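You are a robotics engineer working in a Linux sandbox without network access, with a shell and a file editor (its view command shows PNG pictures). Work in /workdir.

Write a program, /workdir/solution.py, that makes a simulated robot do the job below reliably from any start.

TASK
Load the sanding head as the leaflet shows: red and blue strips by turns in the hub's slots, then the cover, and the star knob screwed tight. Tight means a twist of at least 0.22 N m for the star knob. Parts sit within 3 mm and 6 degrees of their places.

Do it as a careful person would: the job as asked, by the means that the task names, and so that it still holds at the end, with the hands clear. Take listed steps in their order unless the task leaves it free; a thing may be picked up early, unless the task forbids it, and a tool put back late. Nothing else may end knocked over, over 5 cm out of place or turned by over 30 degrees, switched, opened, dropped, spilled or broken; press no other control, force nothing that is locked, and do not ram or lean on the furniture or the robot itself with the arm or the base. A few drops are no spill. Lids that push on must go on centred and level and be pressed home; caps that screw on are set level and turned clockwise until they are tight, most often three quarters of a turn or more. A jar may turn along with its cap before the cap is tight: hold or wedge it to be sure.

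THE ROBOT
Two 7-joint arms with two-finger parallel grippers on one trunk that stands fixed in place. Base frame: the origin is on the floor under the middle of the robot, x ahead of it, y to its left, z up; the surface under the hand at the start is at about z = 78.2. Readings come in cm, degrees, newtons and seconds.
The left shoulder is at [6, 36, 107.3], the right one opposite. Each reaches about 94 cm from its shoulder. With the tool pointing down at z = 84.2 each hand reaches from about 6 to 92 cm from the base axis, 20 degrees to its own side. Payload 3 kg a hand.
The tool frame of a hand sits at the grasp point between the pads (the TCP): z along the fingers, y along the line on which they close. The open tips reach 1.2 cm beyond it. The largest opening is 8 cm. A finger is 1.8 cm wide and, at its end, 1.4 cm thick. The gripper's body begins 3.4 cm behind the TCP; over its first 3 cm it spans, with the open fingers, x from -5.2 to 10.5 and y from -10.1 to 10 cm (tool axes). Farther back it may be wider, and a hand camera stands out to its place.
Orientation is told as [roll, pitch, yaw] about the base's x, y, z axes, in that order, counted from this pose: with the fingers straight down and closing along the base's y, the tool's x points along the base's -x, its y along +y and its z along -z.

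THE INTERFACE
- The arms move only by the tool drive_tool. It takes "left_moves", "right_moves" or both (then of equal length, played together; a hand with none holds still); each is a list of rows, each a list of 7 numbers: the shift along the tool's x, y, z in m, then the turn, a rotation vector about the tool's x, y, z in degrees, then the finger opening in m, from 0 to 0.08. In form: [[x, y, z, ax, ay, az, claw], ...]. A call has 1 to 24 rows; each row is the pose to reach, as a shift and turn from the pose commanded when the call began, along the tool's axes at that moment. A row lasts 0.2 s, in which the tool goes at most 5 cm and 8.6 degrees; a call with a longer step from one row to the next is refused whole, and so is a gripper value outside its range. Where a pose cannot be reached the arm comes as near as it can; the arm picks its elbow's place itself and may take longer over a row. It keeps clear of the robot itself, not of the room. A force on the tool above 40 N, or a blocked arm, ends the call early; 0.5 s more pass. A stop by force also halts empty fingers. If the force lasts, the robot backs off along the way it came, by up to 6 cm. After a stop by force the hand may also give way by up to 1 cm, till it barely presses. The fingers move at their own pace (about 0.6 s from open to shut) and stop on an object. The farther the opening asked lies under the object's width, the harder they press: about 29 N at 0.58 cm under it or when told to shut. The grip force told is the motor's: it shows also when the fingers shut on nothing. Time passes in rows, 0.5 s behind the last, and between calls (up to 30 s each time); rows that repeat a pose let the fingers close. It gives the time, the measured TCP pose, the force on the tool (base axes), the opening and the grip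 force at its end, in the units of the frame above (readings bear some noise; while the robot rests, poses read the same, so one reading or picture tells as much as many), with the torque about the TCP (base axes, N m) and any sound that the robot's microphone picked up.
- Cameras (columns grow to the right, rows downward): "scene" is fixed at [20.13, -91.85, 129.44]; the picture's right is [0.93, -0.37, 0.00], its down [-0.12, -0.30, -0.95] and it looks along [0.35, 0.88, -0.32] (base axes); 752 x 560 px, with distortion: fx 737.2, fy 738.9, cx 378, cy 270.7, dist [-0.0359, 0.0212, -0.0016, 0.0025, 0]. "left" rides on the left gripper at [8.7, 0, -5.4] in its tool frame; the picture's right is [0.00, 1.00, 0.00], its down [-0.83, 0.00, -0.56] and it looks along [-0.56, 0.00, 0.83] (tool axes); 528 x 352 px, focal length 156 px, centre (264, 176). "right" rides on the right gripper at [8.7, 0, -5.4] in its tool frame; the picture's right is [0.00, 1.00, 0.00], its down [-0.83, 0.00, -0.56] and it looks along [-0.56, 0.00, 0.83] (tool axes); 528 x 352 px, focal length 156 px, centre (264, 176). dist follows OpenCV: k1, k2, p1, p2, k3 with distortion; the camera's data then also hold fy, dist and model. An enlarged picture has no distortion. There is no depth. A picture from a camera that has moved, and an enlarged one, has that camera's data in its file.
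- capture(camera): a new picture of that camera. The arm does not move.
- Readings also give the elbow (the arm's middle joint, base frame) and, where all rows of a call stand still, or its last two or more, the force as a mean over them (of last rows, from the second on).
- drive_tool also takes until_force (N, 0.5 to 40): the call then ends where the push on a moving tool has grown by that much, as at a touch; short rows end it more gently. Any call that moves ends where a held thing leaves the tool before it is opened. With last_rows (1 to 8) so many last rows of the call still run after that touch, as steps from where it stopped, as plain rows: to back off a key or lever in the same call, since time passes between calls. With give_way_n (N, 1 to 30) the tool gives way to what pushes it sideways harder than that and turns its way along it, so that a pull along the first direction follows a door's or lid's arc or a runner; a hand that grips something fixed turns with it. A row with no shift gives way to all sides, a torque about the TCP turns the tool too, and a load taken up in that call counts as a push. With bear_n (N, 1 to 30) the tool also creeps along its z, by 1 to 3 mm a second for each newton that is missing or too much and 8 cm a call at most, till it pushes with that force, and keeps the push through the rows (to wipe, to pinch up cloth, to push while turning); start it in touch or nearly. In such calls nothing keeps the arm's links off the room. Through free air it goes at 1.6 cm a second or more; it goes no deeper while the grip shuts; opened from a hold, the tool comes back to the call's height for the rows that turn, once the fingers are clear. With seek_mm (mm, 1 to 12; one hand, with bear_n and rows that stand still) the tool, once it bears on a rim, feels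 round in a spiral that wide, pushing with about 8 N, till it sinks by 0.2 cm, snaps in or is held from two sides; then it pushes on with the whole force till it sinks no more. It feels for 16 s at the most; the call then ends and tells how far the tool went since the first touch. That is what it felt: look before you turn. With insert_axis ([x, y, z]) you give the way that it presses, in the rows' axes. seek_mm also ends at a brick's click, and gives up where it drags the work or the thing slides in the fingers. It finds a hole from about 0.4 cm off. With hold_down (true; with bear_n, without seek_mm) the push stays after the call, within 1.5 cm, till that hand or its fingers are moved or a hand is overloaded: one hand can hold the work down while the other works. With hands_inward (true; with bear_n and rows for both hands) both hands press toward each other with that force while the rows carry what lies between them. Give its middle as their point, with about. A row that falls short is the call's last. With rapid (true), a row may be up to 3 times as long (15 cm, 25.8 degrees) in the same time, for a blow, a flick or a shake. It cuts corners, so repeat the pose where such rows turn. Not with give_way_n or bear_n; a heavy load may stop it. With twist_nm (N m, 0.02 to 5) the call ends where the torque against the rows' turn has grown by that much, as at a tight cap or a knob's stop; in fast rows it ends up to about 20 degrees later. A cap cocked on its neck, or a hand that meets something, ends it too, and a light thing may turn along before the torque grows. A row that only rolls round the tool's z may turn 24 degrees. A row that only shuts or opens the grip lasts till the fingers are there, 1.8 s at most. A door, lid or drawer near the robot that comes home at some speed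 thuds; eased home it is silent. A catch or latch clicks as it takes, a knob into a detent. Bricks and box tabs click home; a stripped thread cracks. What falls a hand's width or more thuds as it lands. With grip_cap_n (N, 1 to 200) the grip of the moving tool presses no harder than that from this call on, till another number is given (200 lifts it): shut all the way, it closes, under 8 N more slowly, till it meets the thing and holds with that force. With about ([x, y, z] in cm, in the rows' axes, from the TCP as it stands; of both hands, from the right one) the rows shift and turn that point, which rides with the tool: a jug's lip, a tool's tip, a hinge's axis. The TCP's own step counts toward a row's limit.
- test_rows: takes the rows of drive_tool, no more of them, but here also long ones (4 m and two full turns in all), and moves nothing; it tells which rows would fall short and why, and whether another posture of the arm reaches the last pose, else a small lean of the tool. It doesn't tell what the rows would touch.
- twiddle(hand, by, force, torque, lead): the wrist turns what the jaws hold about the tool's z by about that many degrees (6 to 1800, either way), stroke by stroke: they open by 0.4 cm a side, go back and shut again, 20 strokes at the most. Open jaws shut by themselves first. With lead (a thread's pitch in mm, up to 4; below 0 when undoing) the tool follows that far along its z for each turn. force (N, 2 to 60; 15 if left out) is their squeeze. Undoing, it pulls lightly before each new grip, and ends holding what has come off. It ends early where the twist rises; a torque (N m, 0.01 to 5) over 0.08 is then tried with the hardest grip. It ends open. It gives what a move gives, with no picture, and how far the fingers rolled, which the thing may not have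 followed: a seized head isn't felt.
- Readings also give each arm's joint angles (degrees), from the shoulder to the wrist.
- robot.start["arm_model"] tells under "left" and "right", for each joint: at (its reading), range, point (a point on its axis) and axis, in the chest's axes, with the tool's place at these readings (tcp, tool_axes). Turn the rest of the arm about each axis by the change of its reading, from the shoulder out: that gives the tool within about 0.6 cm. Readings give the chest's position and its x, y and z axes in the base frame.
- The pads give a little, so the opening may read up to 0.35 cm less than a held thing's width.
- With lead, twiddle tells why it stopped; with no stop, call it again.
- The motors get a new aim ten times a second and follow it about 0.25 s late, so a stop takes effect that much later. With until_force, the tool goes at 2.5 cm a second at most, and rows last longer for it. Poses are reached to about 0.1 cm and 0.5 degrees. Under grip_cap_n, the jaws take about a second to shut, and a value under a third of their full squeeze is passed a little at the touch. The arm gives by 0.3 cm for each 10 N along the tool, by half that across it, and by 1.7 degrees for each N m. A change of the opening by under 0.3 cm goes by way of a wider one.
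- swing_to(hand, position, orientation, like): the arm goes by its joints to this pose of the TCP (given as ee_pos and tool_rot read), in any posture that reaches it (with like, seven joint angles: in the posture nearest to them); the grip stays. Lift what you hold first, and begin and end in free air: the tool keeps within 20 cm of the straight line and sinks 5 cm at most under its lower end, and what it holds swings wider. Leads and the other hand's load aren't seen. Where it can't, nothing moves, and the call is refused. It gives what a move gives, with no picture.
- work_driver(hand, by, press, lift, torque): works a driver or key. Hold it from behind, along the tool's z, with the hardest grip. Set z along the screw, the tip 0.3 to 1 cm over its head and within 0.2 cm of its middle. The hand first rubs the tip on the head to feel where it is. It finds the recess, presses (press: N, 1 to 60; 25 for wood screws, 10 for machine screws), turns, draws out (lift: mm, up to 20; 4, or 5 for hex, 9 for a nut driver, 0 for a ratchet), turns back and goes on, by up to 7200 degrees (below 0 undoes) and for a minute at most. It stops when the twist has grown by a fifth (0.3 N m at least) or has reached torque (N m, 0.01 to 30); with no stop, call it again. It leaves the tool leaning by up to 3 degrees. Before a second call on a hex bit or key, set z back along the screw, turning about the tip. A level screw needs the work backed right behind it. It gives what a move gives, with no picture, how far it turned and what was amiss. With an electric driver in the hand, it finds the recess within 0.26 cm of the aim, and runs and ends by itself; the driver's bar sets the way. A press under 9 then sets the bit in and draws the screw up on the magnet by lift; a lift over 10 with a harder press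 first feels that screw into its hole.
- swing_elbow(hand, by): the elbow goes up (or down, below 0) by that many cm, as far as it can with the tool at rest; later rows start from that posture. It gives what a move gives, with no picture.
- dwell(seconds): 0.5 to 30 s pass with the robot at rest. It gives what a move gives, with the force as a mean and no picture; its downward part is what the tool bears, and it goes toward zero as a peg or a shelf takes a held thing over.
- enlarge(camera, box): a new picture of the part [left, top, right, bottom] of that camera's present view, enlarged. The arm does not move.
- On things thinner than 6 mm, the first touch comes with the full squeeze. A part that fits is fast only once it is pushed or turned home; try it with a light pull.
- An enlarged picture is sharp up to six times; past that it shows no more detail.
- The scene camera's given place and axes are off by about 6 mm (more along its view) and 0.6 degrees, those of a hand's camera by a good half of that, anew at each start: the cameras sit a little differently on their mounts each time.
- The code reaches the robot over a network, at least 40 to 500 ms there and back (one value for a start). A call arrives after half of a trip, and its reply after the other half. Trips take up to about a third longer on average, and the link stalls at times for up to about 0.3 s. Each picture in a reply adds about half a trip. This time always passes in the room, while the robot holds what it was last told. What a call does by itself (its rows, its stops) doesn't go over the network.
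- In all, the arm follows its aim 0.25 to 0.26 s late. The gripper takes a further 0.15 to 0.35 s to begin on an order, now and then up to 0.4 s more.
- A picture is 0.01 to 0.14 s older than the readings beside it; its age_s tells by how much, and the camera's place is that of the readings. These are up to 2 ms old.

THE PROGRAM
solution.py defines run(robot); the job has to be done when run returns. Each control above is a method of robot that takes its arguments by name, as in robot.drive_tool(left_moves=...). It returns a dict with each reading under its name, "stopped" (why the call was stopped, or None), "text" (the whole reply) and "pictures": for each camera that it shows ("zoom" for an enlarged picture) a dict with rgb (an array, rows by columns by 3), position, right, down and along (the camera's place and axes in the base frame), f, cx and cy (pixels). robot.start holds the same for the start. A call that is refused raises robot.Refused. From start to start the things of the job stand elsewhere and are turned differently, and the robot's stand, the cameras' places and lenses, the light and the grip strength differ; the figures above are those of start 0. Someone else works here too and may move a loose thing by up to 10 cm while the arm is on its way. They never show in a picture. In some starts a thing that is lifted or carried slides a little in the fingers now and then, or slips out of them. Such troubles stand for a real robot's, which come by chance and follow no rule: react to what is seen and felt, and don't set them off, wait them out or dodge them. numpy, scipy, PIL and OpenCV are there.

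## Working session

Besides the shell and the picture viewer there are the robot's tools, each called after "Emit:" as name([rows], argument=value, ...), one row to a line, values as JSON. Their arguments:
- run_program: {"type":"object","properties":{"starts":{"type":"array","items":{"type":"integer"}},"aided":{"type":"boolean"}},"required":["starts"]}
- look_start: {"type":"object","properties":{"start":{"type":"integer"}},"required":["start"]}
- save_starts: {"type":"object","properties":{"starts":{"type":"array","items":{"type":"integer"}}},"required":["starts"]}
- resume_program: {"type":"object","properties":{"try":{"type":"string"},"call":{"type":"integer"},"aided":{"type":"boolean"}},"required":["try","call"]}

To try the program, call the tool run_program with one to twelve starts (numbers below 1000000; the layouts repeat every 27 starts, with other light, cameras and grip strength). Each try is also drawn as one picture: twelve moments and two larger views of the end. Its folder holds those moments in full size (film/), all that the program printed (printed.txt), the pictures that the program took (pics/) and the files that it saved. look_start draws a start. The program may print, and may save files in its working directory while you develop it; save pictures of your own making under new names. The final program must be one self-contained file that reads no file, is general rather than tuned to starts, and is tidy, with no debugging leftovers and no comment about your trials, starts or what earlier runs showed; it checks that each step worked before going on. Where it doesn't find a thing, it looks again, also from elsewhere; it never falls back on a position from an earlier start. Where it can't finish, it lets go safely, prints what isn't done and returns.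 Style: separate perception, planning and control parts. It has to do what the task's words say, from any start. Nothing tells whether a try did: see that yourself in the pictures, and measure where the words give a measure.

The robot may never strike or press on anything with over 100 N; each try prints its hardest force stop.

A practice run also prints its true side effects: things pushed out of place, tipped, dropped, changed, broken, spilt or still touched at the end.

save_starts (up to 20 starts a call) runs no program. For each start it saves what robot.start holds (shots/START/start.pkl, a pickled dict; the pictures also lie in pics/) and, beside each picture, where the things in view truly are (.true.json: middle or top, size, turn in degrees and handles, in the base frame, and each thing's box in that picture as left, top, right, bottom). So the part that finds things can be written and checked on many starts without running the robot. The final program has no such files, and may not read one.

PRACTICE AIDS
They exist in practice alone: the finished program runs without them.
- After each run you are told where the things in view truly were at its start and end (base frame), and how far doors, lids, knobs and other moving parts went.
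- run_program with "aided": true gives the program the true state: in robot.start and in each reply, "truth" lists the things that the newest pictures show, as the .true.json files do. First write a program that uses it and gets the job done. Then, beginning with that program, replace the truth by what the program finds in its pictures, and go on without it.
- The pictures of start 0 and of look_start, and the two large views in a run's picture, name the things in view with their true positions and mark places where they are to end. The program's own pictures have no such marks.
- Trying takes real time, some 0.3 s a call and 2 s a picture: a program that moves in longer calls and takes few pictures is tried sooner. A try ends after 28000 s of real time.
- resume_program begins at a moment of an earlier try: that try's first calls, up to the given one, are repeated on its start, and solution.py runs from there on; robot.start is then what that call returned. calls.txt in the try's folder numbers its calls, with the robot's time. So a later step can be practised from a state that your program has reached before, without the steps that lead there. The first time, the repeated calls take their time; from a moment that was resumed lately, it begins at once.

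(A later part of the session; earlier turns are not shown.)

Emit:
run_program(starts=[60,76,77,78,79,80,82,84], aided=true)

```text
start 60: the program ran to its end; ended at 1283 s after 499 calls; force stops 0; side effects: none; picture: runs/029_start60/film.png
truly, at the start (base frame, cm): red sanding strip middle [62.4, 14.8, 81.6], turned -91.0 degrees; blue sanding strip middle [67.0, 14.7, 81.6], turned -91.0 degrees; red sanding strip middle [76.2, 14.5, 81.6], turned -91.0 degrees; blue sanding strip middle [71.6, 14.6, 81.6], turned -91.0 degrees; red sanding strip middle [64.9, -15.5, 81.6], turned -90.0 degrees; blue sanding strip middle [80.8, 14.5, 81.6], turned -91.0 degrees; red sanding strip middle [69.5, -15.5, 81.6], turned -90.0 degrees; blue sanding strip middle [60.3, -15.5, 81.6], turned -90.0 degrees; red sanding strip middle [74.1, -15.5, 81.6], turned -90.0 degrees; blue sanding strip middle [78.7, -15.5, 81.6], turned -90.0 degrees; hub cover middle [67.4, 24.8, 79.9], turned 44.0 degrees; star knob middle [55.4, -35.8, 79.5], turned -155.0 degrees; rough wooden holder middle [63.5, 42.0, 81.4], turned -160.0 degrees; parts board middle [71.7, 19.1, 79.3], turned -91.0 degrees; parts board middle [69.5, -20.0, 79.3], turned -90.0 degrees; rough wooden holder middle [72.0, 44.0, 81.4], turned -162.0 degrees
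truly, at the end (base frame, cm): red sanding strip middle [62.4, -1.4, 84.2], turned -165.0 degrees; blue sanding strip middle [70.4, -4.4, 84.2], turned -57.0 degrees; red sanding strip middle [70.8, 4.1, 84.2], turned 51.0 degrees; blue sanding strip middle [72.6, 1.4, 84.2], turned 15.0 degrees; red sanding strip middle [64.5, 4.4, 84.2], turned 123.0 degrees; blue sanding strip middle [67.7, 5.3, 84.2], turned 87.0 degrees; red sanding strip middle [67.2, -5.3, 84.2], turned -93.0 degrees; blue sanding strip middle [64.2, -4.2, 84.2], turned -129.0 degrees; red sanding strip middle [72.5, -1.9, 84.2], turned -21.0 degrees; blue sanding strip middle [62.5, 1.8, 84.2], turned 159.0 degrees; hub cover middle [67.5, 0.1, 87.6], turned 45.0 degrees; star knob middle [67.5, 0.0, 89.7], turned -165.0 degrees; rough wooden holder middle [63.5, 42.0, 81.4], turned -160.0 degrees; speed dial middle [68.9, -46.8, 80.7], turned to 90.0 degrees (shut 0.0, open 180.0); rough wooden holder middle [70.0, 59.0, 81.4], turned -110.0 degrees; rough wooden holder middle [72.0, 44.0, 81.4], turned -162.0 degrees
truly, parts that move: grinder switch slides from 0 (shut) to 12 (open) mm: -0 at the start, -0 to -0 on the way, -0 at the end; speed dial turns from 0 (shut) to 180 (open) degrees: 90 at the start, 90 to 90 on the way, 90 at the end; sanding pad turns from 0 (shut) to 360 (open) degrees: -0 at the start, -0 to -0 on the way, -0 at the end
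[118] DROP red strip [73.28 -8.6  90.21]
[123] Setback: the red strip slipped out of the fingers.
[202] DROP red strip [ 47.34 -16.1   91.01]
[207] Setback: the red strip slipped out of the fingers.
[207] Setback: the red strip did not go into its place.
[380] DROP star knob [ 57.85 -29.22  91.65]
[385] Setback: the star knob slipped out of the fingers.
[499] Done: all parts are home, and the star knob is tightened to 0.66 N m.
[499] calls 499 robot s 1282.6 real s 1795 cpu 172 MB 312

start 76: the program ran to its end; ended at 1500 s after 639 calls; force stops 0; side effects: none; picture: runs/029_start76/film.png
truly, at the start (base frame, cm): red sanding strip middle [58.9, 10.5, 81.6], turned -85.0 degrees; blue sanding strip middle [63.5, 10.9, 81.6], turned -85.0 degrees; red sanding strip middle [72.7, 11.6, 81.6], turned -85.0 degrees; blue sanding strip middle [68.1, 11.2, 81.6], turned -85.0 degrees; red sanding strip middle [63.2, -19.8, 81.6], turned -87.0 degrees; blue sanding strip middle [77.3, 12.0, 81.6], turned -85.0 degrees; red sanding strip middle [67.8, -19.6, 81.6], turned -87.0 degrees; blue sanding strip middle [58.6, -20.1, 81.6], turned -87.0 degrees; red sanding strip middle [72.4, -19.4, 81.6], turned -87.0 degrees; blue sanding strip middle [77.0, -19.2, 81.6], turned -87.0 degrees; hub cover middle [63.8, 20.7, 79.9], turned 108.0 degrees; star knob middle [63.7, -39.6, 79.5], turned -97.0 degrees; parts board middle [67.7, 15.7, 79.3], turned -85.0 degrees; rough wooden holder middle [63.5, 37.0, 81.4], turned -160.0 degrees; rough wooden holder middle [72.0, 39.0, 81.4], turned -162.0 degrees; parts board middle [68.0, -24.1, 79.3], turned -87.0 degrees
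truly, at the end (base frame, cm): red sanding strip middle [64.3, -0.7, 84.2], turned 126.0 degrees; blue sanding strip middle [62.4, -3.4, 84.2], turned 162.0 degrees; red sanding strip middle [70.6, -0.7, 84.2], turned 54.0 degrees; blue sanding strip middle [72.5, -3.4, 84.2], turned 18.0 degrees; red sanding strip middle [62.4, -6.6, 84.2], turned -162.0 degrees; blue sanding strip middle [67.4, 0.3, 84.2], turned 90.0 degrees; red sanding strip middle [67.4, -10.3, 84.2], turned -90.0 degrees; blue sanding strip middle [64.4, -9.3, 84.2], turned -126.0 degrees; red sanding strip middle [72.5, -6.6, 84.2], turned -18.0 degrees; blue sanding strip middle [70.6, -9.3, 84.2], turned -54.0 degrees; hub cover middle [67.4, -5.1, 87.6], turned 83.0 degrees; star knob middle [67.4, -5.0, 89.7], turned -174.0 degrees; rough wooden holder middle [63.5, 37.0, 81.4], turned -160.0 degrees; speed dial middle [68.9, -51.8, 80.7], turned to 90.0 degrees (shut 0.0, open 180.0); rough wooden holder middle [70.0, 54.0, 81.4], turned -110.0 degrees; hand brush middle [67.0, 73.0, 82.1], turned -82.0 degrees
truly, parts that move: speed dial turns from 0 (shut) to 180 (open) degrees: 90 at the start, 90 to 90 on the way, 90 at the end; grinder switch slides from 0 (shut) to 12 (open) mm: -0 at the start, -0 to -0 on the way, -0 at the end
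[62] DROP red strip [ 63.05 -17.15  90.27]
[67] Setback: the red strip slipped out of the fingers.
[189] DROP blue strip [68.37  9.77 90.21]
[194] Setback: the blue strip slipped out of the fingers.
[239] Setback: the hub is not where it was.
[293] Setback: the hub is not where it was.
[476] DROP cover [67.66 -5.2  91.51]
[481] Setback: the cover slipped out of the fingers.
[639] Done: all parts are home, and the star knob is tightened to 0.89 N m.
[639] calls 639 robot s 1499.8 real s 2062 cpu 200 MB 319

start 77: the program ran to its end; ended at 1104 s after 421 calls; force stops 0; side effects: none; picture: runs/029_start77/film.png
truly, at the start (base frame, cm): red sanding strip middle [64.4, 6.5, 81.6], turned -85.0 degrees; blue sanding strip middle [68.9, 6.9, 81.6], turned -85.0 degrees; red sanding strip middle [78.1, 7.7, 81.6], turned -85.0 degrees; blue sanding strip middle [73.5, 7.3, 81.6], turned -85.0 degrees; red sanding strip middle [69.9, -25.5, 81.6], turned -90.0 degrees; blue sanding strip middle [82.7, 8.1, 81.6], turned -85.0 degrees; red sanding strip middle [74.5, -25.5, 81.6], turned -90.0 degrees; blue sanding strip middle [65.3, -25.5, 81.6], turned -90.0 degrees; red sanding strip middle [79.1, -25.5, 81.6], turned -90.0 degrees; blue sanding strip middle [83.7, -25.5, 81.6], turned -90.0 degrees; hub cover middle [73.3, 18.1, 79.9], turned -37.0 degrees; star knob middle [69.3, -44.4, 79.5], turned 168.0 degrees; rough wooden holder middle [68.5, 32.0, 81.4], turned -160.0 degrees; parts board middle [73.1, 11.8, 79.3], turned -85.0 degrees; rough wooden holder middle [77.0, 34.0, 81.4], turned -162.0 degrees; rough wooden holder middle [85.5, 36.5, 81.4], turned -157.0 degrees
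truly, at the end (base frame, cm): red sanding strip middle [69.4, -5.7, 84.2], turned 126.0 degrees; blue sanding strip middle [77.6, -8.4, 84.2], turned 18.0 degrees; red sanding strip middle [67.5, -11.6, 84.2], turned -162.0 degrees; blue sanding strip middle [67.5, -8.4, 84.2], turned 162.0 degrees; red sanding strip middle [72.5, -15.3, 84.2], turned -90.0 degrees; blue sanding strip middle [69.4, -14.3, 84.2], turned -126.0 degrees; red sanding strip middle [77.5, -11.7, 84.2], turned -18.0 degrees; blue sanding strip middle [75.6, -14.3, 84.2], turned -54.0 degrees; red sanding strip middle [75.7, -5.7, 84.2], turned 54.0 degrees; blue sanding strip middle [72.5, -4.7, 84.2], turned 90.0 degrees; hub cover middle [72.5, -10.1, 87.6], turned -124.0 degrees; star knob middle [72.5, -10.0, 89.7], turned 143.0 degrees; rough wooden holder middle [68.5, 32.0, 81.4], turned -160.0 degrees; speed dial middle [73.9, -56.8, 80.7], turned to 90.0 degrees (shut 0.0, open 180.0); rough wooden holder middle [75.0, 49.0, 81.4], turned -110.0 degrees; rough wooden holder middle [77.0, 34.0, 81.4], turned -162.0 degrees
truly, parts that move: speed dial turns from 0 (shut) to 180 (open) degrees: 90 at the start, 90 to 90 on the way, 90 at the end; grinder switch slides from 0 (shut) to 12 (open) mm: -0 at the start, -0 to -0 on the way, -0 at the end
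[63] DROP red strip [ 72.41 -15.39  90.3 ]
[68] Setback: the red strip slipped out of the fingers.
[167] DROP blue strip [ 65.38 -25.66  87.21]
[172] Setback: the blue strip slipped out of the fingers.
[301] DROP star knob [ 70.07 -38.55  91.7 ]
[306] Setback: the star knob slipped out of the fingers.
[421] Done: all parts are home, and the star knob is tightened to 0.63 N m.
[421] calls 421 robot s 1103.6 real s 1457 cpu 118 MB 318

start 78: the program ran to its end; ended at 940 s after 392 calls; force stops 0; side effects: none; picture: runs/029_start78/film.png
truly, at the start (base frame, cm): red sanding strip middle [67.1, 15.2, 81.6], turned -88.0 degrees; blue sanding strip middle [71.7, 15.4, 81.6], turned -88.0 degrees; red sanding strip middle [80.9, 15.8, 81.6], turned -88.0 degrees; blue sanding strip middle [76.3, 15.6, 81.6], turned -88.0 degrees; red sanding strip middle [68.6, -16.5, 81.6], turned -104.0 degrees; blue sanding strip middle [85.5, 16.0, 81.6], turned -88.0 degrees; red sanding strip middle [73.1, -17.6, 81.6], turned -104.0 degrees; blue sanding strip middle [64.1, -15.4, 81.6], turned -104.0 degrees; red sanding strip middle [77.6, -18.7, 81.6], turned -104.0 degrees; blue sanding strip middle [82.0, -19.7, 81.6], turned -104.0 degrees; hub cover middle [76.1, 29.7, 79.9], turned -88.0 degrees; star knob middle [65.2, -29.3, 80.4], turned 145.0 degrees; parts board middle [76.1, 20.1, 79.3], turned -88.0 degrees; rough wooden holder middle [68.5, 42.0, 81.4], turned -160.0 degrees; rough wooden holder middle [77.0, 44.0, 81.4], turned -162.0 degrees; parts board middle [72.0, -21.9, 79.3], turned -104.0 degrees
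truly, at the end (base frame, cm): red sanding strip middle [67.5, -1.6, 84.2], turned -162.0 degrees; blue sanding strip middle [67.5, 1.6, 84.2], turned 162.0 degrees; red sanding strip middle [75.6, 4.3, 84.2], turned 54.0 degrees; blue sanding strip middle [77.5, 1.6, 84.2], turned 18.0 degrees; red sanding strip middle [69.4, 4.3, 84.2], turned 126.0 degrees; blue sanding strip middle [72.5, 5.3, 84.2], turned 90.0 degrees; red sanding strip middle [72.5, -5.3, 84.2], turned -90.0 degrees; blue sanding strip middle [69.4, -4.3, 84.2], turned -126.0 degrees; red sanding strip middle [77.5, -1.8, 84.3], turned -21.0 degrees; blue sanding strip middle [75.6, -4.3, 84.2], turned -54.0 degrees; hub cover middle [72.6, 0.0, 87.6], turned -163.0 degrees; star knob middle [84.4, 0.6, 79.7], turned -86.0 degrees; rough wooden holder middle [68.5, 42.0, 81.4], turned -160.0 degrees; speed dial middle [73.9, -46.8, 80.7], turned to 90.0 degrees (shut 0.0, open 180.0); rough wooden holder middle [75.0, 59.0, 81.4], turned -110.0 degrees; rough wooden holder middle [77.0, 44.0, 81.4], turned -162.0 degrees
truly, parts that move: grinder switch slides from 0 (shut) to 12 (open) mm: -0 at the start, -0 to -0 on the way, -0 at the end; speed dial turns from 0 (shut) to 180 (open) degrees: 90 at the start, 90 to 90 on the way, 90 at the end; sanding pad turns from 0 (shut) to 360 (open) degrees: -0 at the start, -0 to -0 on the way, -0 at the end
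[98] DROP red strip [ 72.95 -17.55  87.12]
[103] Setback: the red strip slipped out of the fingers.
[184] DROP blue strip [ 63.98 -15.33  90.22]
[189] Setback: the blue strip slipped out of the fingers.
[317] DROP star knob [72.91 -0.27 91.87]
[322] Setback: the star knob slipped out of the fingers.
[390] Giving up: no way was found to go on.
[392] Not done: star knob.
[392] calls 392 robot s 939.9 real s 1193 cpu 130 MB 311

start 79: the program ran to its end; ended at 1274 s after 487 calls; force stops 0; side effects: none; picture: runs/029_start79/film.png
truly, at the start (base frame, cm): red sanding strip middle [57.7, 15.1, 81.6], turned -91.0 degrees; blue sanding strip middle [62.3, 15.0, 81.6], turned -91.0 degrees; red sanding strip middle [71.5, 14.8, 81.6], turned -91.0 degrees; blue sanding strip middle [66.9, 14.9, 81.6], turned -91.0 degrees; red sanding strip middle [63.1, -15.0, 81.6], turned -88.0 degrees; blue sanding strip middle [76.1, 14.7, 81.6], turned -91.0 degrees; red sanding strip middle [67.7, -14.8, 81.6], turned -88.0 degrees; blue sanding strip middle [58.5, -15.2, 81.6], turned -88.0 degrees; red sanding strip middle [72.2, -14.7, 81.6], turned -88.0 degrees; blue sanding strip middle [76.8, -14.5, 81.6], turned -88.0 degrees; hub cover middle [69.3, 26.5, 79.9], turned 81.0 degrees; star knob middle [65.2, -28.8, 80.4], turned 110.0 degrees; grinder switch middle [79.8, -44.6, 85.0], slid to -0.0 (shut 0.0, open 1.2); parts board middle [67.8, -19.3, 79.3], turned -88.0 degrees; rough wooden holder middle [63.5, 42.0, 81.4], turned -160.0 degrees; angle grinder middle [76.4, -43.8, 81.6], turned -4.0 degrees
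truly, at the end (base frame, cm): red sanding strip middle [72.2, -0.9, 84.2], turned -15.0 degrees; blue sanding strip middle [62.0, 1.9, 84.2], turned 165.0 degrees; red sanding strip middle [70.0, 4.9, 84.2], turned 57.0 degrees; blue sanding strip middle [66.8, 5.7, 84.2], turned 93.0 degrees; red sanding strip middle [63.8, 4.6, 84.2], turned 129.0 degrees; blue sanding strip middle [72.0, 2.3, 84.2], turned 21.0 degrees; red sanding strip middle [67.4, -4.9, 84.2], turned -87.0 degrees; blue sanding strip middle [64.2, -4.0, 84.2], turned -123.0 degrees; red sanding strip middle [62.1, -1.4, 84.2], turned -159.0 degrees; blue sanding strip middle [70.4, -3.7, 84.2], turned -51.0 degrees; hub cover middle [67.1, 0.5, 87.6], turned 58.0 degrees; star knob middle [67.1, 0.4, 89.7], turned 104.0 degrees; rough wooden holder middle [63.5, 42.0, 81.4], turned -160.0 degrees; speed dial middle [68.9, -46.8, 80.7], turned to 90.0 degrees (shut 0.0, open 180.0); rough wooden holder middle [70.0, 59.0, 81.4], turned -110.0 degrees; rough wooden holder middle [72.0, 44.0, 81.4], turned -162.0 degrees
truly, parts that move: grinder switch slides from 0 (shut) to 12 (open) mm: -0 at the start, -0 to -0 on the way, -0 at the end; speed dial turns from 0 (shut) to 180 (open) degrees: 90 at the start, 90 to 90 on the way, 90 at the end
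[73] DROP red strip [62.56 -2.68 90.43]
[78] Setback: the red strip slipped out of the fingers.
[131] Setback: the red strip slipped out of the fingers.
[171] DROP red strip [57.71 15.05 90.27]
[176] Setback: the red strip slipped out of the fingers.
[341] Setback: the cover slipped out of the fingers.
[487] Done: all parts are home, and the star knob is tightened to 0.62 N m.
[487] calls 487 robot s 1273.4 real s 1712 cpu 146 MB 313

start 80: the program ran to its end; ended at 994 s after 429 calls; force stops 0; side effects: none; picture: runs/029_start80/film.png
truly, at the start (base frame, cm): red sanding strip middle [58.8, 16.8, 81.6], turned -94.0 degrees; blue sanding strip middle [63.4, 16.5, 81.6], turned -94.0 degrees; red sanding strip middle [72.6, 15.9, 81.6], turned -94.0 degrees; blue sanding strip middle [68.0, 16.2, 81.6], turned -94.0 degrees; red sanding strip middle [64.9, -15.5, 81.6], turned -90.0 degrees; blue sanding strip middle [77.2, 15.6, 81.6], turned -94.0 degrees; red sanding strip middle [69.5, -15.5, 81.6], turned -90.0 degrees; blue sanding strip middle [60.3, -15.5, 81.6], turned -90.0 degrees; red sanding strip middle [74.1, -15.5, 81.6], turned -90.0 degrees; blue sanding strip middle [78.7, -15.5, 81.6], turned -90.0 degrees; hub cover middle [63.8, 27.1, 79.9], turned -54.0 degrees; star knob middle [52.6, -31.3, 79.5], turned -32.0 degrees; parts board middle [68.3, 20.7, 79.3], turned -94.0 degrees; rough wooden holder middle [63.5, 42.0, 81.4], turned -160.0 degrees; slotted hub middle [67.5, 0.0, 83.8], turned -90.0 degrees; parts board middle [69.5, -20.0, 79.3], turned -90.0 degrees
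truly, at the end (base frame, cm): red sanding strip middle [64.4, 4.3, 84.2], turned 126.0 degrees; blue sanding strip middle [62.5, 1.7, 84.2], turned 162.0 degrees; red sanding strip middle [70.7, 4.3, 84.2], turned 54.0 degrees; blue sanding strip middle [64.4, -4.3, 84.2], turned -126.0 degrees; red sanding strip middle [67.5, -5.3, 84.2], turned -90.0 degrees; blue sanding strip middle [72.6, 1.6, 84.2], turned 18.0 degrees; red sanding strip middle [62.5, -1.6, 84.2], turned -162.0 degrees; blue sanding strip middle [70.6, -4.3, 84.2], turned -54.0 degrees; red sanding strip middle [72.5, -1.7, 84.2], turned -18.0 degrees; blue sanding strip middle [67.5, 5.3, 84.2], turned 90.0 degrees; hub cover middle [67.5, 0.1, 87.6], turned -131.0 degrees; star knob middle [67.5, 0.0, 89.7], turned 114.0 degrees; rough wooden holder middle [63.5, 42.0, 81.4], turned -160.0 degrees; speed dial middle [68.9, -46.8, 80.7], turned to 90.0 degrees (shut 0.0, open 180.0); rough wooden holder middle [70.0, 59.0, 81.4], turned -110.0 degrees; rough wooden holder middle [72.0, 44.0, 81.4], turned -162.0 degrees
truly, parts that move: speed dial turns from 0 (shut) to 180 (open) degrees: 90 at the start, 90 to 90 on the way, 90 at the end; grinder switch slides from 0 (shut) to 12 (open) mm: -0 at the start, -0 to -0 on the way, -0 at the end
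[62] DROP red strip [ 68.49 -10.4   90.21]
[67] Setback: the red strip slipped out of the fingers.
[219] DROP blue strip [70.36  0.35 93.04]
[224] Setback: the blue strip slipped out of the fingers.
[289] DROP cover [64.52 21.59 91.29]
[294] Setback: the cover slipped out of the fingers.
[429] Done: all parts are home, and the star knob is tightened to 0.62 N m.
[429] calls 429 robot s 993.8 real s 1402 cpu 121 MB 315

start 82: the program ran to its end; ended at 1488 s after 609 calls; force stops 0; side effects: none; picture: runs/029_start82/film.png
truly, at the start (base frame, cm): red sanding strip middle [69.2, 6.5, 81.6], turned -91.0 degrees; blue sanding strip middle [73.8, 6.5, 81.6], turned -91.0 degrees; red sanding strip middle [83.0, 6.3, 81.6], turned -91.0 degrees; blue sanding strip middle [78.4, 6.4, 81.6], turned -91.0 degrees; red sanding strip middle [71.4, -26.2, 81.6], turned -85.0 degrees; blue sanding strip middle [87.6, 6.3, 81.6], turned -91.0 degrees; red sanding strip middle [76.0, -25.8, 81.6], turned -85.0 degrees; blue sanding strip middle [66.8, -26.6, 81.6], turned -85.0 degrees; red sanding strip middle [80.6, -25.4, 81.6], turned -85.0 degrees; blue sanding strip middle [85.2, -25.1, 81.6], turned -85.0 degrees; hub cover middle [72.8, 15.8, 79.9], turned 29.0 degrees; star knob middle [72.3, -34.0, 80.4], turned -51.0 degrees; rough wooden holder middle [73.5, 32.0, 81.4], turned -160.0 degrees; parts board middle [78.5, 10.9, 79.3], turned -91.0 degrees; slotted hub middle [77.5, -10.0, 83.8], turned -90.0 degrees; rough wooden holder middle [82.0, 34.0, 81.4], turned -162.0 degrees
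truly, at the end (base frame, cm): red sanding strip middle [73.9, -6.3, 84.2], turned 126.0 degrees; blue sanding strip middle [80.2, -14.8, 84.2], turned -54.0 degrees; red sanding strip middle [72.1, -12.2, 84.2], turned -162.0 degrees; blue sanding strip middle [72.1, -8.9, 84.2], turned 162.0 degrees; red sanding strip middle [77.1, -15.8, 84.2], turned -90.0 degrees; blue sanding strip middle [74.0, -14.8, 84.2], turned -126.0 degrees; red sanding strip middle [82.2, -12.1, 84.2], turned -18.0 degrees; blue sanding strip middle [77.1, -5.2, 84.2], turned 90.0 degrees; red sanding strip middle [80.2, -6.2, 84.2], turned 54.0 degrees; blue sanding strip middle [82.1, -8.9, 84.2], turned 18.0 degrees; hub cover middle [77.1, -10.6, 87.6], turned 58.0 degrees; star knob middle [77.1, -10.5, 89.7], turned -80.0 degrees; rough wooden holder middle [73.5, 32.0, 81.4], turned -160.0 degrees; hand brush middle [77.0, 68.0, 82.1], turned -82.0 degrees; rough wooden holder middle [80.0, 49.0, 81.4], turned -110.0 degrees
truly, parts that move: grinder switch slides from 0 (shut) to 12 (open) mm: -0 at the start, -0 to -0 on the way, -0 at the end; speed dial turns from 0 (shut) to 180 (open) degrees: 90 at the start, 90 to 90 on the way, 90 at the end
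[105] DROP red strip [ 80.47 -23.86  92.97]
[110] Setback: the red strip slipped out of the fingers.
[217] DROP blue strip [ 84.42 -20.84  90.2 ]
[222] Setback: the blue strip slipped out of the fingers.
[280] Setback: the fingers did not close on the blue strip.
[304] Setback: the fingers did not close on the blue strip.
[328] Setback: the fingers did not close on the blue strip.
[352] Setback: the fingers did not close on the blue strip.
[376] Setback: the fingers did not close on the blue strip.
[410] Setback: the blue strip is not where it was.
[497] DROP star knob [ 77.19 -10.54  91.94]
[502] Setback: the star knob slipped out of the fingers.
[609] Done: all parts are home, and the star knob is tightened to 0.64 N m.
[609] calls 609 robot s 1487.5 real s 2046 cpu 235 MB 310

start 84: the program ran to its end; ended at 1990 s after 763 calls; force stops 0; side effects: none; picture: runs/029_start84/film.png
truly, at the start (base frame, cm): red sanding strip middle [68.9, 15.4, 81.6], turned -84.0 degrees; blue sanding strip middle [73.5, 15.9, 81.6], turned -84.0 degrees; red sanding strip middle [82.6, 16.8, 81.6], turned -84.0 degrees; blue sanding strip middle [78.1, 16.4, 81.6], turned -84.0 degrees; red sanding strip middle [74.3, -15.5, 81.6], turned -95.0 degrees; blue sanding strip middle [87.2, 17.3, 81.6], turned -84.0 degrees; red sanding strip middle [78.9, -15.9, 81.6], turned -95.0 degrees; blue sanding strip middle [69.7, -15.1, 81.6], turned -95.0 degrees; red sanding strip middle [83.5, -16.4, 81.6], turned -95.0 degrees; blue sanding strip middle [88.1, -16.8, 81.6], turned -95.0 degrees; hub cover middle [73.0, 25.4, 79.9], turned 174.0 degrees; star knob middle [71.5, -28.8, 80.4], turned 53.0 degrees; parts board middle [78.5, -20.4,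 79.3], turned -95.0 degrees; rough wooden holder middle [73.5, 42.0, 81.4], turned -160.0 degrees; slotted hub middle [77.5, 0.0, 83.8], turned -90.0 degrees; parts board middle [77.6, 20.8, 79.3], turned -84.0 degrees
truly, at the end (base frame, cm): red sanding strip middle [72.5, -1.7, 84.2], turned -162.0 degrees; blue sanding strip middle [72.5, 1.7, 84.2], turned 162.0 degrees; red sanding strip middle [82.5, -1.8, 84.3], turned -21.0 degrees; blue sanding strip middle [82.5, 1.7, 84.3], turned 21.0 degrees; red sanding strip middle [74.4, 4.3, 84.2], turned 126.0 degrees; blue sanding strip middle [74.4, -4.3, 84.3], turned -126.0 degrees; red sanding strip middle [77.5, -5.3, 84.2], turned -90.0 degrees; blue sanding strip middle [77.5, 5.3, 84.2], turned 90.0 degrees; red sanding strip middle [94.5, -7.8, 78.6], turned 118.0 degrees; blue sanding strip middle [80.6, -4.3, 84.2], turned -54.0 degrees; hub cover middle [73.1, 25.4, 79.9], turned 174.0 degrees; star knob middle [71.3, -28.8, 80.4], turned 54.0 degrees; rough wooden holder middle [73.5, 42.0, 81.4], turned -160.0 degrees; speed dial middle [78.9, -46.8, 80.7], turned to 90.0 degrees (shut 0.0, open 180.0)
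truly, parts that move: grinder switch slides from 0 (shut) to 12 (open) mm: -0 at the start, -0 to -0 on the way, -0 at the end; speed dial turns from 0 (shut) to 180 (open) degrees: 90 at the start, 90 to 90 on the way, 90 at the end; sanding pad turns from 0 (shut) to 360 (open) degrees: -0 at the start, -0 to -0 on the way, -0 at the end; spindle lock button slides from 0 (shut) to 4 (open) mm: -0 at the start, -0 to -0 on the way, -0 at the end
[63] DROP red strip [82.62 -5.65 90.25]
[68] Setback: the red strip slipped out of the fingers.
[379] DROP blue strip [72.21 -9.02 90.24]
[384] Setback: the blue strip slipped out of the fingers.
[761] Giving up: no way was found to go on.
[763] Not done: red strip in slot 5, cover, star knob.
[763] calls 763 robot s 1989.4 real s 2328 cpu 274 MB 320
```

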